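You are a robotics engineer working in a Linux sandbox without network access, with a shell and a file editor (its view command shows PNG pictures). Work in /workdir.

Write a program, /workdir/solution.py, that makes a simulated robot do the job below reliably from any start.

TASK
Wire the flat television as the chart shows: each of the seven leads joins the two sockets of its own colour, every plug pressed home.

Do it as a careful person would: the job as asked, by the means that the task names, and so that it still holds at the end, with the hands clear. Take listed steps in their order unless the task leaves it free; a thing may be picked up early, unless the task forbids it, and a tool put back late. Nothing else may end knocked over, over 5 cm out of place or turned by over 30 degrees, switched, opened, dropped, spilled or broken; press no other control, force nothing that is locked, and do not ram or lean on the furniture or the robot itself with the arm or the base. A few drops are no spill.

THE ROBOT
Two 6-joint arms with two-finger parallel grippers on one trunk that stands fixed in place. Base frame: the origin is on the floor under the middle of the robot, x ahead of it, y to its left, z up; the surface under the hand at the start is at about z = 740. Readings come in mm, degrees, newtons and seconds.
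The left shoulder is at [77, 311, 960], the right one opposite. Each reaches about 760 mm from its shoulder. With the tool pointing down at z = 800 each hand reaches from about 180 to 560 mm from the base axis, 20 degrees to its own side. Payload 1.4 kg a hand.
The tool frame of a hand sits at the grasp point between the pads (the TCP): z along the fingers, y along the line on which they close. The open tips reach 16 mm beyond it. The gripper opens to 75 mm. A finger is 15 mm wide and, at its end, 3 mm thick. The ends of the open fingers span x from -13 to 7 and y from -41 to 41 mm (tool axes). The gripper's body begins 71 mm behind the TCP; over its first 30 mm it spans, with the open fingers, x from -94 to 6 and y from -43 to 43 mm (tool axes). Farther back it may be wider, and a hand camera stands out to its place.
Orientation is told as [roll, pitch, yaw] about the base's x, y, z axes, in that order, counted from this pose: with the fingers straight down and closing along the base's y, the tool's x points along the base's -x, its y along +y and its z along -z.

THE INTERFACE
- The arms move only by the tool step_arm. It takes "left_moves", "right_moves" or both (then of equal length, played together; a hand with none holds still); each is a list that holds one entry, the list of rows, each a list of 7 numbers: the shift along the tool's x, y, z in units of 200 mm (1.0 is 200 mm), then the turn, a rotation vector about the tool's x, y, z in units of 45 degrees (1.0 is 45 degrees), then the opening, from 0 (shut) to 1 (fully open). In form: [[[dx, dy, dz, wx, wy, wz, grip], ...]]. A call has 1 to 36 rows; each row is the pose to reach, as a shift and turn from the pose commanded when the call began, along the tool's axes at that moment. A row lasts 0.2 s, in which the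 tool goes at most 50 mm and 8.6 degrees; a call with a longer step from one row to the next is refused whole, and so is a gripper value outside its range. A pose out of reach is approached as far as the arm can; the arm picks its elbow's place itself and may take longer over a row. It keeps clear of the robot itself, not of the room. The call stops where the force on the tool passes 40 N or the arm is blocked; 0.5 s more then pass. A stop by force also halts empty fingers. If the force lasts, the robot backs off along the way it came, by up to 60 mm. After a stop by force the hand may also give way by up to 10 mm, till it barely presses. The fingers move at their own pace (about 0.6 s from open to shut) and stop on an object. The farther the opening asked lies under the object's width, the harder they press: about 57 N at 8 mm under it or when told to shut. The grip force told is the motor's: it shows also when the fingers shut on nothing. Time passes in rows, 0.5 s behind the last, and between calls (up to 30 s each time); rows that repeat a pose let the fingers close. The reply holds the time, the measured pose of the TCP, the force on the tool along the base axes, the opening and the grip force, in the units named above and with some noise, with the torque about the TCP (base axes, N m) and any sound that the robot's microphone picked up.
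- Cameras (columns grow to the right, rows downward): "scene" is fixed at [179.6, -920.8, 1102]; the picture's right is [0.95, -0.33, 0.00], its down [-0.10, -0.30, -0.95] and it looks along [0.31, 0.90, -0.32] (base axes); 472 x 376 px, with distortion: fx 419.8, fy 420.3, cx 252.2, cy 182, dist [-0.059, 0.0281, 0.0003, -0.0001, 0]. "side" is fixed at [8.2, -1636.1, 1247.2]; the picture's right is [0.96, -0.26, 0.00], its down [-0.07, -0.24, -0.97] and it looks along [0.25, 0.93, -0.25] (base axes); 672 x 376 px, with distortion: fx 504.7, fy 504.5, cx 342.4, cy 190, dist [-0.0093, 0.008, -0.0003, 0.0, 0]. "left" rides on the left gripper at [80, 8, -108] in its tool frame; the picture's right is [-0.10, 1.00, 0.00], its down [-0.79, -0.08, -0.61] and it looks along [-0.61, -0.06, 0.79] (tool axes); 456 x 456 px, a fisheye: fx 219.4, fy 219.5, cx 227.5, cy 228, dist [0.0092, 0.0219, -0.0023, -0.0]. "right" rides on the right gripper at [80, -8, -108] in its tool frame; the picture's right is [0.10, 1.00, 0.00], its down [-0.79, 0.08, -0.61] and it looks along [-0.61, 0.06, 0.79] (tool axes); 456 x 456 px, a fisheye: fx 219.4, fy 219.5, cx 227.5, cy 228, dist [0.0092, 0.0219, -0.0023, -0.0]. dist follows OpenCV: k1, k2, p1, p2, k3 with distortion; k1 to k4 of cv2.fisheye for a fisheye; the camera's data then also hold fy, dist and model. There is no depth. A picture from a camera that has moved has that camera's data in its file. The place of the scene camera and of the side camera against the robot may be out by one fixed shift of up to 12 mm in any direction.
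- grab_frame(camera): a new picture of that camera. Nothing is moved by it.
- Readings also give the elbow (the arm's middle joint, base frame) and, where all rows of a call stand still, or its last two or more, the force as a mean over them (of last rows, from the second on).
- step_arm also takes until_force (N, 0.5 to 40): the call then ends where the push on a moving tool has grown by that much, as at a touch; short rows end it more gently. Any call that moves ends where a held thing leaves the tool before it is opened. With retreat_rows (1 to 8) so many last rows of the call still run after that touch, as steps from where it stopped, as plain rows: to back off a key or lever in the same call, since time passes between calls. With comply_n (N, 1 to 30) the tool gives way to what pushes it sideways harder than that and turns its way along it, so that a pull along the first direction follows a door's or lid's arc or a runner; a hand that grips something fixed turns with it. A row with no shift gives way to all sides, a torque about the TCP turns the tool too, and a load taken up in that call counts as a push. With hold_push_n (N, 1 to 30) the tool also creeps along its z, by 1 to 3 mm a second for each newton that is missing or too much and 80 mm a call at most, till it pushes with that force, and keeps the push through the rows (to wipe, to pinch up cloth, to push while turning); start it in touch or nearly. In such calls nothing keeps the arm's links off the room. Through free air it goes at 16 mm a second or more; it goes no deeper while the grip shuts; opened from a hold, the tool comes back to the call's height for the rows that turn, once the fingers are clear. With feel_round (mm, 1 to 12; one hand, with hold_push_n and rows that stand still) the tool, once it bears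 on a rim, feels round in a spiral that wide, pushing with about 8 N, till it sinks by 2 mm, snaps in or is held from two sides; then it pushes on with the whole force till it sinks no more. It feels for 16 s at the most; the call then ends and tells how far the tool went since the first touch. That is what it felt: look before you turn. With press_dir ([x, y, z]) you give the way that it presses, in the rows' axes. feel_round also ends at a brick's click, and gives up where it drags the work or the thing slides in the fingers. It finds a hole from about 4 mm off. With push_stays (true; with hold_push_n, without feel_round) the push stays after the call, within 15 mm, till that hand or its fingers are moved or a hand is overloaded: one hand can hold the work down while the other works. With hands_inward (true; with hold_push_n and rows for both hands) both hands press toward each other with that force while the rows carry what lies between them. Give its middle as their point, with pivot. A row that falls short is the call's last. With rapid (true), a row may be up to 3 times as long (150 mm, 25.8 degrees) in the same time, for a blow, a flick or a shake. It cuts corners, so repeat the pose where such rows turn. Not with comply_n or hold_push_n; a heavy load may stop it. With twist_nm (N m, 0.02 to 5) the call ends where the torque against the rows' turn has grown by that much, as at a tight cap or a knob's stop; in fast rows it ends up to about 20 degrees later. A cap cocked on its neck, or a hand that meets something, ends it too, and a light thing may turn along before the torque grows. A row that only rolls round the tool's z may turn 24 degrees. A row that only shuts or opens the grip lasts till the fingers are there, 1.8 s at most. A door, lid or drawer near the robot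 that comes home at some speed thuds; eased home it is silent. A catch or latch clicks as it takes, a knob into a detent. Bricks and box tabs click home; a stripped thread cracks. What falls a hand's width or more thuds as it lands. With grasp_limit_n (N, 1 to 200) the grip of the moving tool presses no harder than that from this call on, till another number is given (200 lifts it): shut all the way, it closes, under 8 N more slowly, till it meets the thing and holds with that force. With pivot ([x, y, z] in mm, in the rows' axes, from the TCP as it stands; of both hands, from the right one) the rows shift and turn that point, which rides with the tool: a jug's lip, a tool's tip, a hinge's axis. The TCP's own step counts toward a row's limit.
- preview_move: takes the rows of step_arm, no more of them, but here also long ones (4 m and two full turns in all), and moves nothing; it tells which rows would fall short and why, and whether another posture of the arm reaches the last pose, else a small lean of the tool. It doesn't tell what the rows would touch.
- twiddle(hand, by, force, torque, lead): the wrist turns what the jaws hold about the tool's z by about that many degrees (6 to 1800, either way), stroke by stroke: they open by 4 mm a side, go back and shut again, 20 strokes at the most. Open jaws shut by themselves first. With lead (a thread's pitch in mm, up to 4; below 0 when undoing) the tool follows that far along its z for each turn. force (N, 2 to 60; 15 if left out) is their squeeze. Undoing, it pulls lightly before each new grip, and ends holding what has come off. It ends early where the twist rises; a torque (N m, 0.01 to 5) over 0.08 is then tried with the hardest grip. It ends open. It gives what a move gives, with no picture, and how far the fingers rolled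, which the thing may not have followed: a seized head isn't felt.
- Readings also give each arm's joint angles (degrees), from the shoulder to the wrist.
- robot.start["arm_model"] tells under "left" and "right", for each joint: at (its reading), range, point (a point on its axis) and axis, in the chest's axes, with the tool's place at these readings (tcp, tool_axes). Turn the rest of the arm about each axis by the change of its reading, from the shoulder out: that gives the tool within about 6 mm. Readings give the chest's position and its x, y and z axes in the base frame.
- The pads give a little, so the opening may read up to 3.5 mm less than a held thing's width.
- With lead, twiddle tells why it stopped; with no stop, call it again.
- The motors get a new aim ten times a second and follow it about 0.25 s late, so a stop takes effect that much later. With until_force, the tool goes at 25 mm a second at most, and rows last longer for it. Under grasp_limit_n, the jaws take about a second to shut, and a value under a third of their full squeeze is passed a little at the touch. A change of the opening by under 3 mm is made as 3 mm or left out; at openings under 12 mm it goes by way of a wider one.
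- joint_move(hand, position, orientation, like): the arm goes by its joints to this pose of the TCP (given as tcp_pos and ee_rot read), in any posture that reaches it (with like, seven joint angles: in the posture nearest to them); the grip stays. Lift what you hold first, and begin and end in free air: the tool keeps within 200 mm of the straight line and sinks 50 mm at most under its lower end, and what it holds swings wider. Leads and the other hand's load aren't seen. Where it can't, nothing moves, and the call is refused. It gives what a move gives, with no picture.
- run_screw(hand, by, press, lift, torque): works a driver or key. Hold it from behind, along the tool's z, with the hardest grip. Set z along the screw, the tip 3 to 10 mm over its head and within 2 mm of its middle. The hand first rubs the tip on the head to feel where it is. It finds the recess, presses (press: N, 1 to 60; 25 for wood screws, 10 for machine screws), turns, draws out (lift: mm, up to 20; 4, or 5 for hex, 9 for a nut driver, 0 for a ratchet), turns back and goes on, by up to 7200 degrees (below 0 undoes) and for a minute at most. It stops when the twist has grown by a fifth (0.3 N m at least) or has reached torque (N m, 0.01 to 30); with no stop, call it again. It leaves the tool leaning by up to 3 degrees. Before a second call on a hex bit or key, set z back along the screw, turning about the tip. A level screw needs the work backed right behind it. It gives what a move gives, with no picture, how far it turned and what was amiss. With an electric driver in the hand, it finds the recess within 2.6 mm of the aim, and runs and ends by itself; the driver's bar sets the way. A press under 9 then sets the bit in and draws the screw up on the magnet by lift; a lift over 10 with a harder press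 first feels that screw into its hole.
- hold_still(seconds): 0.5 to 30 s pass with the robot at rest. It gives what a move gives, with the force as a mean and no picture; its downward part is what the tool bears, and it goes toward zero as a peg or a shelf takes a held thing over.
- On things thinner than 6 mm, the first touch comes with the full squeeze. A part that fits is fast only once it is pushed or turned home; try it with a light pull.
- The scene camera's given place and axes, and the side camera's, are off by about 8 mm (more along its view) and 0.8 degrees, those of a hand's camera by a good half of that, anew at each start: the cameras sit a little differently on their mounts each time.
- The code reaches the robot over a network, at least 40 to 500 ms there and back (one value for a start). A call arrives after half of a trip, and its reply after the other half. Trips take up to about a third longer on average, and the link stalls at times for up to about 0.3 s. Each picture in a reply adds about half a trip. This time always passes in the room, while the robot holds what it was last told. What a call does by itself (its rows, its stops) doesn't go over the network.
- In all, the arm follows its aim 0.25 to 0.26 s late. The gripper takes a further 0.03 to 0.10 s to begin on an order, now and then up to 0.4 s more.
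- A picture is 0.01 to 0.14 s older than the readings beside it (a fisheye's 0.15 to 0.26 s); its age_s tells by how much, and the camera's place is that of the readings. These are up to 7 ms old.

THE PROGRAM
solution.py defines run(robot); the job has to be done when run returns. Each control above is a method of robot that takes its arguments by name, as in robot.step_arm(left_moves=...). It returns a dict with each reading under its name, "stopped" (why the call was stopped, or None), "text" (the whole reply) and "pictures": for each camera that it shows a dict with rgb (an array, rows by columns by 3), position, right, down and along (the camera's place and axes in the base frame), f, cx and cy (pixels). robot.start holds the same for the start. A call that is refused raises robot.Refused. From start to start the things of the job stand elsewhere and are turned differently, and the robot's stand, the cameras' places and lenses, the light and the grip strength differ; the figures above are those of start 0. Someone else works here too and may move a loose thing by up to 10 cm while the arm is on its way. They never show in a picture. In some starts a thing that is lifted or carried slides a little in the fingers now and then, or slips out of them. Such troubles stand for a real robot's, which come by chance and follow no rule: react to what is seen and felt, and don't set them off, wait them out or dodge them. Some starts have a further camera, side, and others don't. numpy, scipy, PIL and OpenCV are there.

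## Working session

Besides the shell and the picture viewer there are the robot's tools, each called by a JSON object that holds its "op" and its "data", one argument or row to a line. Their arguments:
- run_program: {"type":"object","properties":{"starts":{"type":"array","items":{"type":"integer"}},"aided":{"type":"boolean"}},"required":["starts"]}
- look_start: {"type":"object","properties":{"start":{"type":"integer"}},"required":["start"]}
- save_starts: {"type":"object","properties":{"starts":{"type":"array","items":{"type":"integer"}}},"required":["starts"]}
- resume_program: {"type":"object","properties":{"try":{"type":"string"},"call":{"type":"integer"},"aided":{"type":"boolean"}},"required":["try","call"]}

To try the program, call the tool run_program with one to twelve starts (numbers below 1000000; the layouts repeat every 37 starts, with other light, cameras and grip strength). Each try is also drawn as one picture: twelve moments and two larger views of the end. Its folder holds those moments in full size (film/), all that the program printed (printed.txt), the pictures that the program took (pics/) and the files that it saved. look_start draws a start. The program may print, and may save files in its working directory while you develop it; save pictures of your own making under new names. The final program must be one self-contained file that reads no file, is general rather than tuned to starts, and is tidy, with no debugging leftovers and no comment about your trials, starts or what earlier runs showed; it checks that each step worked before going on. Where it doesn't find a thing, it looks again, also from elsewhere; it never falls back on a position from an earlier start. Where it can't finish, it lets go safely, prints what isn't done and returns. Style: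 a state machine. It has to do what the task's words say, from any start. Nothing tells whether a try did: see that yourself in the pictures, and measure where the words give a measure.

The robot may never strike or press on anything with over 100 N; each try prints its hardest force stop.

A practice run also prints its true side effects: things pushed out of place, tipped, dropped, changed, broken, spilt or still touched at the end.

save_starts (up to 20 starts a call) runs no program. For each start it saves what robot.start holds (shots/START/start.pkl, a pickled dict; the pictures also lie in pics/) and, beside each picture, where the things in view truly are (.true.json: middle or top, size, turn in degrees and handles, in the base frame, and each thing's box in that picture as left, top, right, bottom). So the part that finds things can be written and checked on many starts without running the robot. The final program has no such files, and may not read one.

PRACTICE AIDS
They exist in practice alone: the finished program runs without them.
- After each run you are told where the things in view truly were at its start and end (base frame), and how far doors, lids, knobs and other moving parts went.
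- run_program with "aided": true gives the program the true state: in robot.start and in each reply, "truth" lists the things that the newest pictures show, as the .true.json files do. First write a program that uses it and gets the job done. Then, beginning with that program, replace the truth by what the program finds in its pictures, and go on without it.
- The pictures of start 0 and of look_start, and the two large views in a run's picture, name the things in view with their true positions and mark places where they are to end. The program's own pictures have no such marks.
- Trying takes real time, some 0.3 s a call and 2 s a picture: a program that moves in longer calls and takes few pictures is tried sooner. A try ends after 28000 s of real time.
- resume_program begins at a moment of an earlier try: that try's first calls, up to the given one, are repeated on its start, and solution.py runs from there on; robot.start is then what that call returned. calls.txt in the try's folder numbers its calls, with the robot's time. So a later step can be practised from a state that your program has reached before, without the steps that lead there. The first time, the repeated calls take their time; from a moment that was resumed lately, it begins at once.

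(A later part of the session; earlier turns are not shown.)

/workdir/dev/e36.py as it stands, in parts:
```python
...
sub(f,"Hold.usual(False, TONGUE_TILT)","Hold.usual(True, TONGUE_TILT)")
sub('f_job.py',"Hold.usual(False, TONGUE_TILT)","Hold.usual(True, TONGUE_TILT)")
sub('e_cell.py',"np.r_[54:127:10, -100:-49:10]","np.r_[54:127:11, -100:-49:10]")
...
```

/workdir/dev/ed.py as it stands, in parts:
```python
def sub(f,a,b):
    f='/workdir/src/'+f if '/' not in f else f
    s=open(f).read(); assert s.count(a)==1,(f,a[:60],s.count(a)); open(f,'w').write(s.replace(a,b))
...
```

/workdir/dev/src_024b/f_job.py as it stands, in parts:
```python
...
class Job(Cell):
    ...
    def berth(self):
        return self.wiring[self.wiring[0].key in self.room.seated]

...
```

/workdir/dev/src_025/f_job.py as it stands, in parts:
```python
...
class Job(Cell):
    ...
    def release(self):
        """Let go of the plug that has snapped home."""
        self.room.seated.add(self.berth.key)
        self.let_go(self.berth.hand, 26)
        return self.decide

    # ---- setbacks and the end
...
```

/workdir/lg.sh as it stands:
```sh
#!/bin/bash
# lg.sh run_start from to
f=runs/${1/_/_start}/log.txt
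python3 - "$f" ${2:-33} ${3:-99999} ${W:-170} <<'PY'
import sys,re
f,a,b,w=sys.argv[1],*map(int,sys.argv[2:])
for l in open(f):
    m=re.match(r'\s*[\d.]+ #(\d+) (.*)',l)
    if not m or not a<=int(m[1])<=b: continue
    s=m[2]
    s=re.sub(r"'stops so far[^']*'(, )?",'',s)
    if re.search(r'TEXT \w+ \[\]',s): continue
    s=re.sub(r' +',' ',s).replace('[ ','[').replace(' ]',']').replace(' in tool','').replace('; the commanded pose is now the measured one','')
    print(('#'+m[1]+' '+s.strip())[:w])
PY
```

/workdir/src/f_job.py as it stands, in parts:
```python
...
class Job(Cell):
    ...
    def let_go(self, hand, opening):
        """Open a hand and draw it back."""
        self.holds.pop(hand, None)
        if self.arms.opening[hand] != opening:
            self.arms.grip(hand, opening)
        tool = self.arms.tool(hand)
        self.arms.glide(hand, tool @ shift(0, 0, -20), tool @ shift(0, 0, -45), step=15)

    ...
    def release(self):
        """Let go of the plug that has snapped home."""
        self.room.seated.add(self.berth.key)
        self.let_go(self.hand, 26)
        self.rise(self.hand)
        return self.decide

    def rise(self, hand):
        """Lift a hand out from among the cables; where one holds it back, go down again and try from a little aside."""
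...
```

```bash
cd /workdir && cat src/a_base.py && cat src/c_plan.py
```

```text
"""Wire the flat television: seven leads, each between the two sockets of its colour.

One hand (the helper) lifts a lead by its cable.  The other (the inserter) takes the
hanging plug and seats it, then takes the second plug from the helper and seats that.
Lengths are in mm, angles in degrees, forces in N; poses are 4x4 matrices.
"""
from collections import Counter
from contextlib import suppress
from functools import cache, cached_property
from itertools import product

import cv2
import numpy as np
from scipy import ndimage
from scipy.optimize import least_squares
from scipy.spatial.transform import Rotation

HANDS = ("left", "right")
OTHER = {"left": "right", "right": "left"}
SIDE = {"left": 1, "right": -1}
X, Y, Z = np.eye(3)
TABLE_Z = 740.0


# ---------------------------------------------------------------- geometry

def norm(v):
    return np.linalg.norm(v, axis=-1)


def unit(v):
    return v / np.maximum(norm(v), 1e-9)[..., None]


def frame(rot=np.eye(3), at=(0, 0, 0)):
    rot, at = np.asarray(rot, float), np.asarray(at, float)
    pose = np.zeros(np.broadcast_shapes(rot.shape[:-2], at.shape[:-1]) + (4, 4))
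    pose[..., :3, :3], pose[..., :3, 3], pose[..., 3, 3] = rot, at, 1
    return pose


def shift(*by):
    return frame(at=by[0] if len(by) == 1 else np.stack(np.broadcast_arrays(*by), -1))


def turn(axis, angle=1.0):
    """A turn about the axis by angle times the axis's length."""
    vec = np.asarray(axis, float) * np.asarray(angle, float)[..., None]
    rot = Rotation.from_rotvec(vec.reshape(-1, 3), degrees=True).as_matrix()
    return frame(rot.reshape(vec.shape[:-1] + (3, 3)))


def inv(pose):
    rot = np.swapaxes(pose[..., :3, :3], -1, -2)
    return frame(rot, -(rot @ pose[..., :3, 3:])[..., 0])


def place(pose):
    return pose[..., :3, 3]


def put(pose, points):
    """Points (n, 3) carried by one pose or by a stack of poses."""
    return np.asarray(points, float) @ np.swapaxes(pose[..., :3, :3], -1, -2) + pose[..., None, :3, 3]


def twist(x):
    """The pose of a six-vector: a shift, then a rotation vector."""
    x = np.asarray(x, float)
    return shift(x[..., :3]) @ turn(x[..., 3:])


def untwist(pose):
    return np.r_[place(pose), Rotation.from_matrix(pose[:3, :3]).as_rotvec(degrees=True)]


def heading(vector):
    return np.degrees(np.arctan2(vector[..., 1], vector[..., 0]))


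DOWN = turn(Y, 180)


def attitude(yaw, pitch, roll=0.0):
    """The tool turned from fingers-down; a positive pitch lowers its camera."""
    return turn(Z, yaw) @ turn(Y, -np.asarray(pitch)) @ DOWN @ turn(Z, roll)


def attitude_angles(tool):
    yaw, tilt, roll = Rotation.from_matrix(tool[:3, :3]).as_euler("ZYZ", degrees=True)
    return yaw, 180 - tilt, roll


# ---------------------------------------------------------------- the arms

JOINT_LOW = np.array([-148.0, -88, 16, -88, 2, -118])
JOINT_HIGH = np.array([173.0, 118, 175, 88, 178, 118])
UPPER_ARM, FOREARM, ELBOW_OFFSET = 264.0, 252.24, 13.76


def joint_frames(hand, q):
    """Each joint's frame and axis, and the tool's pose, at these joint angles."""
    s = -SIDE[hand]
    q = np.asarray(q, float) - [0, 0, 90, 0, 90, 0]
    links = (((60, -300 * s, 960), s * Z), ((20, 0, 0), Y), ((0, 0, 264), Y),
             ((245, 0, 60), Y), ((74, 0, 0), -s * Z), ((0, 0, 0), s * X))
    pose, joints = np.eye(4), []
    for i, (offset, axis) in enumerate(links):
        pose = pose @ shift(offset) @ turn(axis, q[..., i])
        joints.append((place(pose), pose[..., :3, :3] @ axis))
    return joints, pose @ shift(166.3, 0, -44) @ turn(Y, 90)


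def forward(hand, q):
    return joint_frames(hand, q)[1]


def inverse(hand, pose):
    """Joint angles for tool poses, and their margin to the nearest limit (below 0: out of reach)."""
    s = -SIDE[hand]
    wrist = put(pose, [[-44, 0, -166.3]])[..., 0, :] - [60, -300 * s, 960]
    azimuth = heading(wrist)
    local = turn(Z, -azimuth) @ pose
    swing = np.degrees(np.arcsin(np.clip(local[..., 1, 2], -1, 1)))
    dip = np.arctan2(-local[..., 2, 2], local[..., 0, 2])
    out = norm(wrist[..., :2]) - 20 - 74 * np.cos(dip)
    up = wrist[..., 2] + 74 * np.sin(dip)
    k = (out ** 2 + up ** 2 - UPPER_ARM ** 2 - FOREARM ** 2) / (2 * UPPER_ARM * FOREARM)
    bend = np.arccos(np.clip(k, -1, 1))
    shoulder = np.degrees(np.arctan2(out, up) - np.arctan2(FOREARM * np.sin(bend), UPPER_ARM + FOREARM * np.cos(bend)))
    elbow = np.degrees(bend) + ELBOW_OFFSET
    rest = turn(Z, -swing) @ turn(Y, -np.degrees(dip)) @ local
    roll = np.degrees(np.arctan2(rest[..., 2, 1], rest[..., 1, 1]))
    q = np.stack([s * azimuth, shoulder, elbow, np.degrees(dip) - shoulder - elbow + 90, 90 - s * swing, s * roll], -1)
    margin = np.minimum(q - JOINT_LOW, JOINT_HIGH - q).min(-1)
    return q, margin - 100 * np.maximum(np.abs(k) - 1, 0)


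def jacobian(hand, q, point):
    """Speed of a point on the tool (m) and the tool's turn, for each radian of each joint."""
    return np.array([np.r_[np.cross(axis, point - at) / 1000, axis] for at, axis in joint_frames(hand, q)[0]]).T


# ---------------------------------------------------------------- planning

# Balls (x, y, z, radius) that stand for a hand; a finger's y counts from its pad.
FINGER_BALLS = np.array([(3, 2, 12, 4), (-4, 2, 11, 4), (2, 3, 0, 5), (-14, 3, -1, 5), (0, 6, -17, 7), (-28, 6, -18, 7),
                         (-4, 10, -38, 11), (-46, 9, -40, 10), (-7, 14, -60, 15), (-45, 14, -60, 15), (-78, 12, -62, 14)])
BODY_BALLS = np.array([*((x, y, -86, 19) for x in (-77, -44, -11) for y in (-26, 26)), (-44, 0, -122, 34),
                       (10, 0, -128, 9), (35, 0, -128, 9), (60, 0, -128, 9), (90, 0, -125, 21)])
RADII = np.r_[FINGER_BALLS[:, 3].repeat(2), BODY_BALLS[:, 3], 40, 38, 45, 42, 42, 45, 50, 45]
TIPS, FINGERS = 8, 2 * len(FINGER_BALLS)
CAMERA, GRIPPER_BODY = np.array([80.0, 0, -108]), ((-94, -43, -140), (6, 43, -71))
STAND = (-200, -435, 0), (168, 435, 846)


def lack(value, wanted):
    """0 where a value is as large as wanted, 1 where it is zero, and more below that."""
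    return np.square(np.maximum(wanted - value, 0) / wanted)


def optimise(cost, centre, spread, count=400):
    """The cheapest vector that random search finds round a centre, and its cost; cost takes a stack of them."""
    elite = np.array([centre])
    for width, size in ((1.2, 2 * count), *((width, count // 2) for width in (0.5, 0.3, 0.17, 0.09, 0.04))):
        noise = RANDOM.normal(size=(size, len(centre))) * RANDOM.uniform(0.2, 1.3, (size, 1))
        x = np.vstack([elite, elite[RANDOM.integers(len(elite), size=size)] + noise * width * spread])
        costs = cost(x)
        elite = x[np.argsort(costs)[:max(2, int(20 * width))]]
    return elite[0], float(costs.min())


def best_of(rate, starts, spread, count):
    """What rate tells of the cheapest vector that is found from several starts; the first thing it tells is the cost."""
    x, _ = min((optimise(lambda x: rate(x)[0], start, spread, count) for start in starts), key=lambda found: found[1])
    return [part[0] for part in rate(x[None])]


class Posture:
    """An arm at a stack of joint angles, as balls."""

    def __init__(self, hand, q, gap, margin=None):
        joints, self.tool = joint_frames(hand, q)
        self.hand, self.q = hand, q
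        self.margin = np.minimum(q - JOINT_LOW, JOINT_HIGH - q).min(-1) if margin is None else margin
        fingers = (FINGER_BALLS[:, None, :3] + [0, gap / 2, 0]) * [[1, 1, 1], [1, -1, 1]]
        (shoulder, _), (elbow, _), (knuckle, _), (wrist, axis) = joints[1:5]
        links = [wrist, wrist + 74 * SIDE[hand] * axis, *(knuckle + t * (elbow - knuckle) for t in np.linspace(0, 1, 5)),
                 (shoulder + elbow) / 2]
        self.balls = np.concatenate([put(self.tool, np.vstack([*fingers, BODY_BALLS[:, :3]])), np.stack(links, -2)], -2)

    @classmethod
    def at(cls, hand, pose, gap):
        q, margin = inverse(hand, pose)
        return cls(hand, q, gap, margin)

    def distance(self, points, radii, skip=0):
        """The least distance to other balls, leaving out the first of its own."""
        own = self.balls[..., skip:, :]
        squares = (np.square(own).sum(-1)[..., None] + np.square(points).sum(-1)[..., None, :]
                   - 2 * own @ np.swapaxes(points, -1, -2))
        return (np.sqrt(np.maximum(squares, 0)) - RADII[skip:, None] - radii).min((-1, -2))

    def crowding(self, other, room=35):
        """The cost of being near the other arm."""
        return 3 * lack(self.distance(other.balls, RADII), room)

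    def jostling(self, other):
        """The same, for hands whose fingers are to meet."""
        return 3 * lack(np.minimum(self.distance(other.balls, RADII, FINGERS), other.distance(self.balls, RADII, FINGERS)), 25)


def cable_length(colour):
    return LEAD_LENGTH[colour] - 7 - 2 * PLUG_BACK


def cable_curve(start, out, end, back, count=9):
    """Points on a slack cable that leaves its two ends in these directions; a shorter one bends it sooner."""
    start, out, end, back = np.broadcast_arrays(start, out, end, back)
    handle = 25 + 0.3 * norm(end - start)[..., None]
    t = np.linspace(0, 1, count)[:, None]
    weights = np.hstack([(1 - t) ** 3, 3 * t * (1 - t) ** 2, 3 * t ** 2 * (1 - t), t ** 3])
    return weights @ np.stack([start, start + handle * out, end + handle * back, end], -2)


def box_distance(points, low, high):
    outside = np.maximum(np.subtract(low, points), points - high)
    return norm(np.maximum(outside, 0)) + np.minimum(outside.max(-1), 0)


class Room:
    """What stands about: the table, the robot's stand, the television with its seated plugs, and the chart."""

    def __init__(self):
        self.tv, self.seated = tv_guess(420, 50, 0), set()

    def socket(self, colour, index):
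        return self.tv @ shift(*SOCKETS[colour][index], 0)

    def local(self, points):
        return (points - place(self.tv)) @ self.tv[:3, :3]

    def off_tv(self, points):
        """How far points lie beside the television, seen from above."""
        return box_distance(self.local(points)[..., :2], (-118, -206), (138, 206))

    def on_table(self, points):
        """Whether points lie beside the television and the chart."""
        x, y, _ = np.moveaxis(self.local(points), -1, 0)
        return (self.off_tv(points) > 4) & ((x < 165) | (np.abs(y) > 300)) & (points[..., 0] < 800)

    def ground(self, points):
        """Points set down on the table or the television, as a cable drapes over the two."""
        return flat_ground(points) + (SOCKET_TOP - 13 - TABLE_Z) * ramp(self.off_tv(points), 45, 5)[..., None] * Z

    def clearance(self, points, table=True):
        local = self.local(points)
        chart = np.maximum(0.94 * (185 + 0.35 * local[..., 2] - local[..., 0]), np.abs(local[..., 1]) - 290)
        return np.minimum.reduce([points[..., 2] - TABLE_Z * table, box_distance(local, (-118, -206, -99), (138, 206, -3)), chart,
                                  box_distance(points, *STAND), norm(points[..., :2] - [-20, 0]) - 60])

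    def before_chart(self, eye, points):
        """How surely points show against the chart (0 to 1)."""
        x, y, _ = np.moveaxis(self.local(points), -1, 0)
        ahead, aside, _ = np.moveaxis(self.local(points) - self.local(eye), -1, 0)
        return ramp(np.abs(y + (230 - x) * aside / np.maximum(ahead, 1)), 380, 280)

    def plugs(self, sockets):
        return put(self.tv, [(*SOCKETS[colour][index], z) for colour, index in sockets for z in (10, 24)])

    def arches(self, sockets):
        """Points on the cables that run between these sockets."""
        ends = [put(self.tv, [(*xy, 20) for xy in SOCKETS[colour]]) for colour, index in sockets if index and (colour, 0) in sockets]
        return np.vstack([0 * Z, *(cable_curve(a, 1.4 * Z, b, 1.4 * Z)[1:-1] for a, b in ends)])

    def headroom(self, points):
        """The clearance from the wired cables as well."""
        return np.minimum(self.clearance(points), norm(points[..., None, :] - self.arches(self.seated)).min(-1))

    def tangle(self, posture, sockets, skip=0, room=28):
        """The cost of being near the plugs in these sockets and near the cables between them."""
        if not sockets:
            return 0
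        return (3 * lack(posture.distance(self.plugs(sockets), 10, skip), 12)
                + 1.2 * np.minimum(lack(posture.distance(self.arches(sockets), 3), room), 3))

    def strain(self, posture, room=30, skip=0):
        """The cost of a posture: near a joint's limit, near straight, or nearer than room to anything.

        Fingers that are at work on something are skipped, and their hand may come closer to the cables.
        """
        clearance = (self.clearance(posture.balls) - RADII)[..., skip:].min(-1)
        base = posture.distance(np.array([[60, -300 * SIDE[posture.hand], z] for z in (890, 960)]), 60)
        return (3 * lack(posture.margin, 9) + 0.5 * lack(posture.q[..., 2] - JOINT_LOW[2], 35) + 3 * lack(clearance, room)
                + 3 * lack(base, 30) + self.tangle(posture, self.seated, skip, 28 if skip else 48))


# ---------------------------------------------------------------- how plugs are held and seated

STEEP_TILT, FLAT_TILT, EASY_TILT, TONGUE_TILT = 40, 52, 64, -90
LEAN, SIDE_LEAN, HOVER = 14.0, 12.0, 100.0
BEND, PICK_GAP, PASS_GAP, TAKE_GAP = 25.0, 26.0, 36.0, 44.0
JOINT_STIFFNESS = np.array([80.0, 80, 80, 10, 10, 10])


class Hold:
    """How a hand holds a plug: the plug's pose in the tool's frame, and the tilt of its axis against the fingers.

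    A plug is seated with a hold on its body.  The other hand can take it from there by its tongue, and hand it back.
    """

    def __init__(self, plug, spoilt=False):
        self.plug, self.spoilt = plug, spoilt
        self.tilt = np.degrees(np.arctan2(plug[0, 2], plug[2, 2]))
        self.wide = abs(roll_between(turn(Y, self.tilt), plug)) < 45
        self.front = put(inv(plug), [FINGER[3]])[0, 2]
        self.part = "body" if 0 < self.tilt < 105 and self.front < 11 else None
        if self.tilt < 0 and self.front > 6.5:
            self.part = "tongue"

    @classmethod
    @cache
    def usual(cls, wide, tilt):
        slant = abs(tilt - TONGUE_TILT)
        middle = (17.5 + slant / 10, 0, 7.5) if slant < 12 else (2, 0, np.interp(abs(tilt), (FLAT_TILT, 90), (14.5, 10.5)))
        return cls(shift(middle) @ turn(Y, tilt) @ turn(Z, 0 if wide else 90))

    def squared(self, wide):
        """This hold once the pads have shut flat on the plug."""
        return Hold(shift(place(self.plug) * [1, 0, 1]) @ turn(Y, self.tilt) @ turn(Z, 0 if wide else 90))

    def suits(self, wanted, slack=0):
        """Whether this hold does for the one that is wanted."""
        if self.spoilt or self.part != wanted.part or norm(place(inv(wanted.plug) @ self.plug)[:2]) > 7 + slack:
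            return False
        if self.part == "tongue":
            return self.front < 15
        return self.wide == wanted.wide and -3 - slack < self.front < 8.5 + slack and 0.7 < self.tilt / wanted.tilt < 1.2 + slack / 20

    def fills(self, gap):
        """Whether the fingers' gap is what it should be with this hold."""
        low = (10 if self.wide else 4.2) if self.part == "tongue" else (13.6 if self.wide else 10.5)
        return low < gap < (16.8 if self.wide else 13.6)

    def outlet(self, tool):
        """Where the cable leaves the plug, and in which direction."""
        plug = tool @ self.plug
        return place(plug) - PLUG_BACK * plug[..., :3, 2], -plug[..., :3, 2]

    def draping(self, tool):
        """The cost of an attitude in which the cable has to bend far, or would come to rest on the hand."""
        up, angle = tool[..., 2, :3], np.radians(abs(self.tilt) - 10)
        clear = up @ [np.sign(self.tilt) * np.cos(angle), 0, -np.sin(angle)] + np.clip((abs(self.tilt) - FLAT_TILT) / 55, 0, 0.7)
        return lack(clear, 0.7) + 0.15 * np.square(up[..., 1]) + 0.25 * lack(1 - self.outlet(tool)[1][..., 2], 1)

    def far(self, tool, colour):
        """The far plug's pose when it hangs free."""
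        start, way = self.outlet(tool)
        angle = np.arccos(np.clip(-way[..., 2:], -1, 1))
        drop = cable_length(colour) + PLUG_BACK - 2 * BEND * (1 - np.cos(angle / 2))
        at = start + unit(way * [1, 1, 0]) * 2 * BEND * np.sin(angle / 2) - drop * Z
        rot = turn(unit(np.cross(way, -Z)), np.degrees(angle[..., 0])) @ tool @ self.plug @ turn(X, 180)
        return frame(rot[..., :3, :3], at)


@cache
def route(holds, wanted, anchored, hanging_effort, depth=5):
    """How the hands get from their holds to the wanted ones: the effort, and the first take on the way, if any.

    A take is (hand, hold, hanging): it takes the plug that hangs from the other hand, or the one in its fingers.
    """
    if all(not goal or hold and hold.suits(goal) for hold, goal in zip(holds, wanted)):
        return 0, None
    routes = [(np.inf, None)]
    for hand, own, offered, goal in zip(HANDS, holds, holds[::-1], wanted) if depth else ():
        takes, easy = [], Hold.usual(False, EASY_TILT)
        body = goal if goal and goal.part == "body" else easy
        if offered and offered.part:
            takes += [(0.2, body if offered.part == "tongue" else Hold.usual(True, TONGUE_TILT), None)]
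        if offered and not anchored:
            takes += [(0.35, easy, offered)] + [(hanging_effort, body, offered)] * bool(body.tilt > STEEP_TILT + 1)
        for effort, hold, kept in takes:
            rest = route((hold, kept)[::SIDE[hand]], wanted, anchored, hanging_effort, depth - 1)[0]
            routes.append((effort + 0.1 * bool(own) + rest, (hand, hold, bool(kept))))
    return min(routes, key=lambda way: way[0])


def pressing(hand, q, point, force):
    """How far the joints' aims have to lead for a force at a point."""
    return np.degrees(force @ jacobian(hand, q, point)[:3] / JOINT_STIFFNESS)


class Berth:
    """One way for a hand to seat a plug: the socket, the hand's heading on the television, and its tilt."""

    def __init__(self, hand, colour, index, yaw, tilt):
        self.hand, self.colour, self.index, self.yaw = hand, colour, index, yaw
        self.key, self.hold = (colour, index), Hold.usual(yaw == 0, tilt)
        self.steep = tilt < FLAT_TILT
        self.name = hand, self.key, yaw, self.steep

    def mouth(self, tv):
        """The middle of the socket's mouth, with x along the hand's heading."""
        return tv @ shift(*SOCKETS[self.colour][self.index], 0) @ turn(Z, self.yaw)

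    def plug(self, tv, tip, lean=0.0, side=0.0, spin=0.0):
        """The plug's pose with its tip here, leaning away from the hand and to the left, and spun about its axis."""
        return (self.mouth(tv) @ shift(tip) @ turn(Y, lean) @ turn(X, -side) @ DOWN
                @ turn(Z, spin + (0 if self.hold.wide else 90)) @ shift(0, 0, -PLUG_TIP))

    def seated(self, tv):
        return self.plug(tv, (SEAT_HEIGHT - PLUG_TIP) * Z)

    def postures(self, tv, side=0.0):
        """The arm with the plug home, at the socket's mouth, and above it."""
        plugs = [self.seated(tv), self.plug(tv, 3 * Z, LEAN, side), self.plug(tv, HOVER * Z, LEAN, side)]
        return Posture.at(self.hand, np.array(plugs) @ inv(self.hold.plug), 22)

    def aims(self, tv, forces, *leans):
        """The postures to which the arm is told to go for these forces, given along the mouth's axes."""
        q, mouth = inverse(self.hand, self.plug(tv, -3 * Z, *leans) @ inv(self.hold.plug))[0], self.mouth(tv)
        return Posture(self.hand, q + pressing(self.hand, q, place(mouth), np.array(forces) @ mouth[:3, :3].T), 22)

    def refusal(self, tv, forces, *leans):
        """The cost of aims for these forces that lie beyond a joint's limit or in the robot's stand."""
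        aims = self.aims(tv, forces, *leans)
        return lack(aims.margin, 4) + 2 * lack((box_distance(aims.balls, *STAND) - RADII).min(-1), 26)

    def thrust(self, tv):
        """The cost, and the force for each newton of pressing down; near the stand it has to slant away from that."""
        slants = np.linspace(0, 0.5, 11)
        forces = (slants[:, None] * X - Z) @ self.mouth(tv)[:3, :3]
        costs = self.refusal(tv, np.array([18, 28])[:, None, None] * forces).max(0) + np.square(slants)
        return costs.min(), forces[costs.argmin()]

    def cornering(self, side):
        """The forces that slide the tongue's low corner across the slot, and then along it into its corner."""
        return ((8, 3 * side, -8), (3, 8 * side, -10)) if self.hold.wide else ((3, 7 * side, -8), (9, 2 * side, -10))

    def sides(self, room):
        """The ways in which the plug can lean aside as it enters, from the best on."""
        costs = {side: room.strain(self.postures(room.tv, side), 10, FINGERS)[1] - 1e-4 * side * self.yaw
                 + self.refusal(room.tv, self.cornering(np.sign(side)), LEAN, side).max() for side in (SIDE_LEAN, -SIDE_LEAN)}
        return [side for side in sorted(costs, key=costs.get) if costs[side] < min(costs.values()) + 0.6]

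    def cost(self, room):
        return (room.strain(self.postures(room.tv), 3, FINGERS).max() + self.thrust(room.tv)[0]
                + 0.25 * self.hold.wide + 0.5 * self.steep)


def wirings(room, colour):
    """The ways to wire a lead from the cheapest on, each (cost, first berth, second berth).

    It is easier with a plug in each hand; where only one hand reaches the sockets, the other feeds it the lead.
    """
    berths = [Berth(hand, colour, index, yaw, tilt)
              for hand, index, yaw, tilt in product(HANDS, (0, 1), (-90, 0, 90), (FLAT_TILT, STEEP_TILT))]
    costs, ways = {berth: berth.cost(room) for berth in berths}, []
    for second in (berth for berth in berths if berth.key not in room.seated):
        other = colour, 1 - second.index
        ahead = unit(place(inv(second.mouth(room.tv)) @ room.socket(*other)))[0]
        cost = costs[second] + room.tangle(second.postures(room.tv), {other}).max() + 0.4 * max(0.2 - ahead, 0)
        for first in (berth for berth in berths if berth.key == other):
            if first.hand == second.hand or not (first.steep or second.steep):
                feeding = (0.3 + 0.5 * first.steep) * (first.hand == second.hand and other not in room.seated)
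                ways.append((cost + feeding + costs[first], first, second))
    return sorted(ways, key=lambda way: way[0])


def plan_order(room):
    """The leads' order, so that the hands stay clear of what is wired."""
    options = {}
    for colour in SOCKETS:
        options[colour] = []
        for cost, first, second in wirings(room, colour)[:20]:
            postures = [berth.postures(room.tv) for berth in (first, second)]
            clash = {other: sum(room.tangle(posture, {(other, 0), (other, 1)}).max() for posture in postures)
                     for other in SOCKETS if other != colour}
            options[colour].append((cost, clash))
    plans = {frozenset(): (0.0, [])}
    for _ in SOCKETS:
        longer = {}
        for done, (total, steps) in plans.items():
            for colour in (colour for colour in SOCKETS if colour not in done):
                for cost, clash in options[colour]:
                    cost += total + sum(clash[other] for other in done)
                    if cost < longer.get(done | {colour}, (np.inf,))[0]:
                        longer[done | {colour}] = cost, steps + [colour]
        plans = longer
    return plans[frozenset(SOCKETS)][1]
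```

```bash
cd /workdir && python - <<'E'
import sys; sys.path.insert(0,'dev')
import os; os.chdir('dev')
from ed import *
sub('f_job.py','''        self.let_go(self.hand, 26)
        self.rise(self.hand)
''','''        self.let_go(self.berth.hand, 26)
        self.rise(self.berth.hand)
''')
E
sed -n 268,280p src/f_job.py; W=150 ./lg.sh 029_2 32 112 | grep -v "opt \|gripcost" | head -90
```

```text
            return self.measure_grasp(hand, view, 3.0)
        if found > 0.25:
            self.holds[hand] = Hold(inv(view.tool) @ plug, hold.spoilt)
        return found > 0.25

    def check_grasp(self, hand):
        """See whether a plug that was carried is still in the fingers, and how it sits now."""
        if self.arms.gap(hand) < CABLE_GAP:
            raise Setback("the plug has slipped out of the fingers")
        self.measure_grasp(hand, self.arms.look(hand), 0.7)

    def let_go(self, hand, opening):
        """Open a hand and draw it back."""
#32 lead green 0.64 [547.5 376.1 744.] [336.7 484.4 744.]
#32 ['green', 'white', 'red', 'blue', 'orange', 'yellow', 'brown'] {'left': array([0.4, -0.2, 0.2, 0.1, 0.7, 3.5]), 'right': array([-0.1, 0.2, -0. , 1
#32 FETCH green None ('right', ('green', 1), 90, False) {}
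#34 lead green 0.95 [314.2 492.3 744.] [524.9 383.2 744.]
#34 pick left 0.66 [299. 501. 755.] -90 False
#34 pick left 0.64 [541. 377. 759.] -80 False
#37 lead green 0.99 [528.4 380.8 744.] [446.9 420.9 744.]
#37 plug l 0.88 [8.1 -9.6 78.1] -81 -88 d [-0.9 -5.3 13.3 -1.6 -2.5 3.] err
#37 pick left 0.93 [536. 377. 759.] -70 False
#39 plug l 0.84 [1.1 -1.5 49.3] -72 -89 d [-0.1 -4.9 6.5 -1.3 -0. -1.8] err
#41 plug l 0.78 [-0.2 -0.9 30.2] -75 -89 d [-0.7 -2.8 3.7 -2.5 -0.2 -0.5] err
#43 plug l 0.79 [-0.4 -1.5 18.9] -74 -89 d [-0.4 -3.8 4.4 1. 0.6 0.1] err
#44 grip left 0 gap 12.0 z [538. 377.5 761.6]
#47 plug l 0.65 [1.8 -0.2 13.8] -74 89 d [-0.2 -0.1 1.5 0.5 1.4 -0.7] err
#47 TAKE_HANGING green right 52 ('right', ('green', 1), 90, False) {'left': (-74, -4, 'n')}
#47 offer 0.38 [394. 18. 1071.] [-78. 49. -144.]
#50 plug r 0.80 [3.1 -1.2 96.8] 45 -74 d [4.1 8.8 8.2 -5.4 3.3 -14.8] err
#52 plug r 0.84 [-0.7 -44.2 80.] 52 50 d [-7.7 -3.3 -1.8 3.2 -1.1 1.6] err
#54 plug r 0.80 [4.1 -3.7 52.7] 58 -86 d [2.7 -3.3 -0.2 3.3 0.1 -4.9] err
#56 plug r 0.80 [0.6 0.7 42.] 53 -84 d [0.5 1.4 -0.1 0.8 -1.2 1.7] err
#58 plug r 0.69 [2. 0.3 26.4] 53 -84 d [-0.2 -1.3 -0.1 1.3 -0.5 2.1] err
#60 plug r 0.76 [1.9 0.4 15.3] 52 -84 d [-0.2 0.4 -0.1 0.4 -0.1 -0.2] err
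#61 grip right 0 gap 12.0 z [349.5 -35.1 882.5]
#62 plug r 0.89 [2.3 -0.1 15.2] 52 90 d [-0.1 -0.4 0.4 0.5 -0.7 -0.5] err
#62 TAKE_HANGING green left 52 ('right', ('green', 1), 90, False) {'left': (-74, -4, 'n'), 'right': (52, 2, 'n')}
#62 offer 0.49 [356. -25. 1084.] [54. 27. -65.]
#62 lower left [358. 10. 897.] [-109. 69. 180.]
#64 grip left 44.0 gap 44.1 z [361.6 10.5 905.9]
#68 plug l 0.77 [-22.9 14.1 86.4] 32 64 d [-2.6 -19. -16.5 10.4 21.2 6.8] err
#70 plug l 0.90 [6. -75.1 72.7] 54 50 d [5. 2.9 -1.3 -1. -1.1 -2.4] err
#72 plug l 0.07 [11. -28.2 64.8] 72 -46 d [22.1 -4.1 13.5 -21.4 3. 36.2] err
#72 plug l 0.79 [24.4 -32.6 34.3] 48 66 d [31.3 27.2 5.1 3.7 0.4 -32.6] err
#74 plug l -0.03 [-0.2 -15.1 61.] 49 -72 d [17.2 -16.6 11.4 1.9 -8. 21.] err
#74 plug l 0.79 [5.4 -29.8 54.2] 36 49 d [31.3 -6.8 11.5 16.4 2. -37.7] err
#76 plug l 0.05 [-1.8 0.3 41.5] 44 69 d [9.2 -9.9 7.4 9.7 -1.7 21.7] err
#76 plug l 0.32 [-22.8 -31. 34.6] 48 70 d [34.8 3.6 -17.7 4.3 -0. 22.9] err
#78 plug l 0.02 [0.8 -14.6 2.3] 43 61 d [3.5 15.3 -10.5 7.8 4. 12.8] err
#78 plug l 0.17 [-8. 27. 4.9] 60 -31 d [-21.9 -18.8 -9.6 -1.1 -9.2 -76.7] err
#79 grip left 0 gap 0.0 z [313.3 -47. 910.9]
#80 grip left 44.0 gap 44.4 z [313.4 -46.9 910.7]
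#81 SETBACK the plug is not well between the fingers
#81 RECOVER green left {'right': (52, 2, 'n')}
#82 TAKE_HANGING green left 52 ('right', ('green', 1), 90, False) {'right': (52, 2, 'n')}
#82 offer 0.49 [326. -52. 1084.] [47. 26. -68.]
#85 plug l 0.68 [-13.4 5.3 81.7] 35 -73 d [3.8 -8.2 -11.7 17.7 1.6 74.8] err
#87 plug l 0.57 [-2.5 -69. 87.2] 54 62 d [8.5 -7.8 3.4 2.6 -10.2 12.1] err
#87 plug l 0.77 [-1.5 -67.4 83.1] 48 -40 d [4.9 -5.9 1.6 9.1 2.8 -91.1] err
#89 plug l 0.87 [-7.2 -2.7 71.7] 43 0 d [7.3 -0.2 2.1 -0.7 -0.3 1.2] err
#89 offer 0.32 [398. -81. 1126.] [31. 33. -98.]
#92 plug l 0.78 [-13.3 4.3 81.4] 57 -89 d [-6.2 -4.7 -13.3 -6.6 -1.6 0.7] err
#94 plug l 0.81 [-4.2 -39.5 78.3] 48 36 d [7. -1.9 3.3 4.8 -0.4 -1.2] err
#96 plug l 0.86 [1.3 -1.2 63.7] 46 85 d [-5.6 -1.6 -2.7 -0.2 1.1 0.9] err
#98 plug l 0.85 [3. 4.1 40.7] 54 89 d [-3.7 -0.4 0. -2.3 -0.6 -1.3] err
#100 plug l 0.88 [1.3 -2.2 38.2] 56 -86 d [3. -9.2 6.4 -4.1 0.3 4.2] err
#102 plug l 0.82 [-3.5 -4. 32.7] 52 -82 d [-0.1 -8.4 0.2 3.1 0.2 4.2] err
#104 plug l 0.89 [1.7 -1.9 23.8] 59 -86 d [-0.2 9.8 -1.7 -1.9 -0.1 -4.2] err
#106 plug l 0.89 [-0.9 -1.4 15.2] 61 -89 d [-1.3 6.3 -5.5 -0.3 -0.1 -2.9] err
#108 plug l 0.84 [3. -0.5 16.7] 61 -88 d [-0. -2. 2.1 0.1 -0.6 0.9] err
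#109 grip left 0 gap 12.3 z [362.8 -55. 939.2]
#110 plug l 0.89 [1.9 -0.3 15.4] 61 -89 d [-0.3 -0.6 -1.6 0.1 -0.5 1.] err
#110 SEAT green left ('right', ('green', 1), 90, False) {'right': (52, 2, 'n'), 'left': (61, 3, 'n')}
```

```bash
cd /workdir && W=130 ./lg.sh 029_10 44 135 | grep -v "opt \|gripcost" | sed 's/ err$//' | head -90; W=130 ./lg.sh 029_10 192 212 | grep -v "opt \|gripcost" | sed 's/ err$//'; cat dev/x4.py
```

```text
#44 grip left 0 gap 12.2 z [428.6 292.3 760.5]
#47 plug l 0.68 [0.7 -0.3 15.9] 87 88 d [-0.3 3.1 -1.8 -0.4 -0.1 -2.] err [12.2 -6.1 -1.1]
#47 plug l 0.71 [0.2 -0.4 16.3] 86 88 d [-0.4 3.6 -2.3 -1.6 -0.2 -1.7] err [12.8 -6.2 -1.3]
#47 TAKE_OVER blue right -90 ('left', ('blue', 1), 0, False) {'left': (86, 6, 'n')}
#47 pass 0.13 [221. -68. 1065.] [-81. 30. -49.] [55. 70. -114.]
#49 plug l 0.80 [0.1 -0.5 16.6] 86 89 d [-0.5 0.3 -0. 0. 0.3 -1.4] err [7.3 -3.7 -0.9]
#50 plug r 0.56 [14.6 -2.4 77.9] -90 -1 d [7.6 -0.2 4.9 3.4 -1.2 -0.3] err [7.4 4.3 -5.]
#50 plug r 0.45 [14.4 -2.1 78.5] -93 8 d [8.2 0.1 5.1 2. -4.8 8.6] err [7.5 4.5 -5.6]
#52 plug r 0.50 [20.3 0.8 29.7] -89 3 d [-2.9 1.1 -1. -0.5 2.5 3.6] err [8. 1.2 -4.7]
#54 plug r 0.58 [16.2 0.5 19.8] -88 0 d [-0.9 -0.2 0.1 0.8 0.1 -3.3] err [7.4 0.7 -4.2]
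#56 plug r 0.51 [17. 0.8 6.7] -89 2 d [-0.5 -0.3 0.2 -0.5 0.1 2.2] err [6.9 0.5 -3.9]
#57 grip right 0 gap 11.0 z [207.2 -64.5 1046.4]
#58 plug r 0.50 [15.1 1.3 9.2] -89 1 d [2.4 1.3 1.9 3. -0.5 1.3] err [7. 3.2 -5.1]
#59 grip left 26.0 gap 25.9 z [224.4 -64.2 1066.9]
#61 plug r 0.85 [16.7 0.8 7.1] -89 -1 d [-2.1 0.8 -1.6 4.2 -0.1 -0.6] err [7. 1.5 -3.2]
#61 plug r 0.87 [16.9 0.8 6.9] -90 0 d [-2.3 0.8 -1.8 4.3 -0.5 -0.5] err [6.9 1.3 -3.1]
#61 TAKE_OVER blue left 52 ('left', ('blue', 1), 0, False) {'right': (-90, 11, 'w')}
#61 pass 0.51 [347. -33. 1095.] [90. 64. 94.] [-50. 106. 66.]
#64 plug r 0.72 [17.5 0.5 5.9] -90 2 d [-1. 0.5 -0.6 3.2 -0.1 1.7] err [8.2 -0.7 -1.8]
#65 plug l 0.68 [-4.6 -10.2 68.1] 51 0 d [-3.2 0.1 -1.6 -1.1 0.2 -1.7] err [6.7 -3.5 -0.2]
#67 plug l 0.74 [2.2 8.1 41.5] 53 -4 d [-0.3 2.2 1.7 -2. 1. -1.4] err [8.6 -2.7 0.9]
#69 plug l 0.74 [1.6 2. 26.7] 52 -2 d [0. 0. -0.2 1. -0.7 1.5] err [8.3 -2.8 -0.1]
#71 plug l 0.80 [0.5 2.2 17.5] 50 -2 d [-2.7 0.4 0.2 -0.1 -2.8 -0.4] err [7.5 -5.2 1.5]
#73 plug l 0.84 [2.8 -2. 13.2] 51 0 d [2.4 0.3 -0.3 0.4 1.4 1.2] err [7.3 -2.8 0.6]
#74 grip left 0 gap 15.3 z [317.7 -23.6 1093.6]
#75 plug l 0.78 [4.5 0.1 10.7] 52 1 d [3.1 0.1 -0.3 -0.2 0.7 0.7] err [7.2 -0.3 -0.9]
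#76 grip right 26.0 gap 25.9 z [345.3 -35.2 1095.6]
#78 plug l 0.83 [5.2 0.4 9.8] 52 0 d [1.1 0.4 -0. -0.4 0.2 -0.1] err [7.2 1.4 -0.6]
#78 TAKE_HANGING blue right 52 ('left', ('blue', 1), 0, False) {'left': (52, 3, 'w')}
#78 offer 0.50 [333. 65. 1077.] [-56. 26. 59.]
#81 plug r 0.77 [-12.7 1.2 73.4] 53 72 d [1.3 1.1 -18.1 6.6 -5. 41.9] err [12.2 0.9 -0.1]
#83 plug r 0.81 [-2.1 55.6 87.2] 49 -55 d [19.8 -0.6 2. 0.7 7.2 2.] err [2.4 6.4 -5.4]
#85 plug r 0.77 [-5.6 10.7 56.] 50 77 d [-10.2 -0.5 -5.7 -8.1 6.4 -0.2] err [10.4 2.4 0.2]
#85 offer 0.60 [327. 76. 1056.] [-32. 23. 60.]
#88 plug r 0.77 [-11.5 4.5 91.3] 49 -84 d [2.3 9.6 -6.4 -3.1 0.4 7.7] err [8.1 5. -3.8]
#90 plug r 0.79 [-14.3 -35.3 70.3] 52 42 d [-6.3 -3.6 -3.8 3.4 -0.5 1.7] err [13.7 1. 0.9]
#92 plug r 0.86 [-15.1 -3. 54.3] 52 90 d [7.2 -0.3 0.7 -1.1 -0.5 -1.2] err [6.6 2.4 0.3]
#94 plug r 0.85 [0.3 1.3 44.9] 51 -83 d [2.8 1.6 2. -0.7 0.3 -0.8] err [4.2 4.4 -1.7]
#96 plug r 0.84 [1.7 -0.3 27.5] 53 -81 d [0.1 0.9 0.5 1. 0.3 1.2] err [4.3 3.1 -1.3]
#98 plug r 0.87 [-6. -0.9 25.9] 52 -77 d [1.4 14.9 -0.2 -0.8 0.5 4.1] err [4.2 2. -0.3]
#100 plug r 0.88 [3.1 -1.6 19.7] 57 -81 d [-3. -10.6 0.6 1.3 -0.7 -3.6] err [4. 0.9 -0.]
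#102 plug r 0.87 [-3. -1. 17.6] 56 -79 d [-0.2 5.3 0.4 1. 0.2 1.6] err [4.3 1. 0.2]
#104 plug r 0.82 [-1.5 -0.7 20.5] 56 -77 d [1. 6.1 -0.3 0.6 -0.3 1.2] err [3.9 0.2 0.1]
#105 grip right 0 gap 11.9 z [297.7 37. 891.3]
#106 plug r 0.88 [-2.8 -0.1 24.3] 56 89 d [-0.1 3.9 1.1 0.4 -0.5 -0.6] err [5. 2.3 -0.3]
#107 grip right 44.0 gap 43.7 z [298.2 36.5 891.5]
#108 SETBACK the plug sits badly in the fingers
#108 RECOVER blue right {'left': (52, 3, 'w')}
#109 TAKE_HANGING blue right 52 ('left', ('blue', 1), 0, False) {'left': (52, 3, 'w')}
#109 offer 0.52 [336. 10. 1080.] [-52. 27. 64.]
#112 plug r 0.80 [-10. 9.7 89.] 56 -79 d [5. 19.5 -11.1 3.4 1.9 39.7] err [8.3 6. -2.6]
#114 plug r 0.84 [-0.7 51.1 72.2] 53 -26 d [3.7 -14.9 -3.6 0.8 -2.3 -1.1] err [-2.9 -2.1 1.]
#116 plug r 0.78 [7. 3.5 56.6] 51 -73 d [-4.3 11.2 1.6 -1.8 0.3 1.7] err [7.7 4.9 -1.5]
#116 offer 0.73 [293. 45. 1065.] [-55. 24. 32.]
#119 plug r 0.83 [-0.7 -5.1 74.9] 53 52 d [0.9 0.2 -13.4 -0.9 1.1 20.4] err [10.6 3.2 -2.]
#121 plug r 0.74 [-2.4 48.9 80.6] 53 -42 d [10.9 -7.1 0.2 2.1 -1.1 2.6] err [-1.3 -1.9 -0.8]
#123 plug r 0.70 [4.6 3.4 59.8] 50 89 d [-7.1 8.3 -1.7 -2.5 -0.1 -1.] err [7.4 4.9 0.1]
#125 plug r 0.67 [3.4 1.8 37.9] 52 89 d [2.2 -3.3 1.9 0.5 -0.1 -0.6] err [5.5 1.8 -0.4]
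#127 plug r 0.92 [2.1 0.6 26.5] 54 90 d [0.3 0.3 0.3 2.1 -0.2 -0.4] err [5.2 2. -0.7]
#129 plug r 0.88 [-3.3 -2. 25.1] 53 -88 d [-2.2 11.6 2.1 1. 1.3 2.4] err [4.6 1.9 -0.7]
#131 plug r 0.90 [-0.1 -1.6 17.5] 56 -90 d [1.1 -9.9 -1. 1.9 -1.6 -1.9] err [4.3 1.6 0.]
#133 plug r 0.94 [1.3 -0.3 16.4] 57 -90 d [-0.4 1.8 0.6 1.3 0.5 0.2] err [4. 1.3 -0.7]
#134 grip right 0 gap 12.1 z [260.8 -10.4 905.5]
#135 plug r 0.82 [0.6 -0.1 18.] 55 -90 d [-0.1 1.7 0.4 0.2 0.1 0.1] err [4.6 2.5 0.1]
#135 SEAT blue right ('left', ('blue', 1), 0, False) {'left': (52, 3, 'w'), 'right': (55, 2, 'n')}
#192 grip right 26.0 gap 25.7 z [474.6 -28.2 893.2]
#194 plug l 0.89 [5.2 -0.5 10.9] 51 -89 d [-0.5 -3.8 -0.3 0.1 1. 1.] err [10.4 -1.5 1.1]
#194 plug l 0.89 [7.4 -0.4 9.1] 61 -89 d [-0.4 -6.7 0.3 10.2 1.2 1.2] err [7.3 -2.2 -0.6]
#194 TAKE_OVER blue right -90 ('left', ('blue', 0), -90, False) {'left': (61, 1, 'n')}
#194 pass 0.00 [462. -67. 930.] [-23. 81. -45.] [75. 47. 163.]
#196 plug l 0.78 [7. -0.4 9.3] 61 89 d [-0.4 0.4 -0.3 -0.4 1.1 -1.3] err [5.7 -4.7 0.7]
#197 plug r 0.17 [-17. -12. 121.7] -70 -4 d [53.8 1.9 32.9 -11. 18.9 2.] err [19.7 13.5 -58.9]
#197 plug r 0.28 [-37.3 1.8 157.6] -116 -66 d [88.4 18.8 53. 25. -15.7 -57.6] err [81.8 24.4 49.2]
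#199 plug r 0.28 [2.1 -3.5 48.9] -73 33 d [14.7 -0.6 12.9 7. 16.4 32.7] err [8.8 -1.7 -20.1]
#201 plug r 0.33 [8.5 -1.4 24.2] -69 31 d [5.4 0.1 8.4 7.5 20.6 30.7] err [7.7 -4.2 -10.6]
#203 plug r 0.28 [12.6 0.9 7.] -64 30 d [0. 0.6 4.6 4.4 25.7 29.8] err [7.2 -5.4 -4.2]
#204 grip right 0 gap 11.0 z [470.2 -83.1 913.5]
#205 plug r 0.13 [10.8 4.1 16.8] -89 0 d [9.8 4.1 6.4 0.2 1.3 0.3] err [11.6 -0.8 -11.6]
#206 grip right 44.0 gap 43.9 z [470. -83.3 911.9]
#207 SETBACK the plug sits badly in the fingers
#207 RECOVER blue right {'left': (61, 2, 'n')}
#208 TAKE_OVER blue right -90 ('left', ('blue', 0), 0, False) {'left': (61, 2, 'n')}
#208 pass 0.00 [426. -36. 872.] [-14. 71. -41.] [94. 53. 176.]
#210 plug l 0.81 [6.6 -0.3 10.2] 61 -89 d [-0.3 1. 0.1 -0.1 -0.3 1.5] err [6.9 -4.5 0.3]
#211 plug r 0.27 [1.6 -0.8 72.9] -71 28 d [12.5 -4.1 19.2 11.5 18.3 24.4] err [5.9 -7.1 -21.4]
#211 plug r 0.20 [-8.9 3.3 94.1] -76 9 d [34.1 -1.1 29.3 12.6 13.8 5.] err [10.2 3.1 -42.4]
#211 SETBACK the plug is out of reach
#211 RECOVER blue right {'left': (61, 1, 'n')}
#212 SEAT blue right ('left', ('blue', 0), -90, False) {'left': (61, 1, 'n')}
_po = plan_order
def plan_order(room):
    p = _po(room); log(p, J[0].arms.offset); return p
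FAILS = [0]
_enter, _bear = Job.enter, Job.bear
def bear(s, *stages):
    if FAILS[0] not in (2, 3) or len(stages) != 5: return _bear(s, *stages)
    log(' DIAG')
    for st in (stages[:1], stages[1:2], stages[2:4]):
        _bear(s, *st); s.sight()
    return _bear(s, stages[4])
def enter(s, aim, leans):
    r = _enter(s, aim, leans); FAILS[0] = 0 if r else FAILS[0] + 1; return r
Job.enter, Job.bear = enter, bear
def run(robot):
    CAP[0] = 340
    devrun(robot, lambda j: j.run())
```

```bash
cd /workdir && R=200 S=330 RAW=1 N=4 python dev/lv.py 029_10:50,56,197,203,211 029_2:68,72,74 && ls v/a.png
```

```text
v/a.png
```

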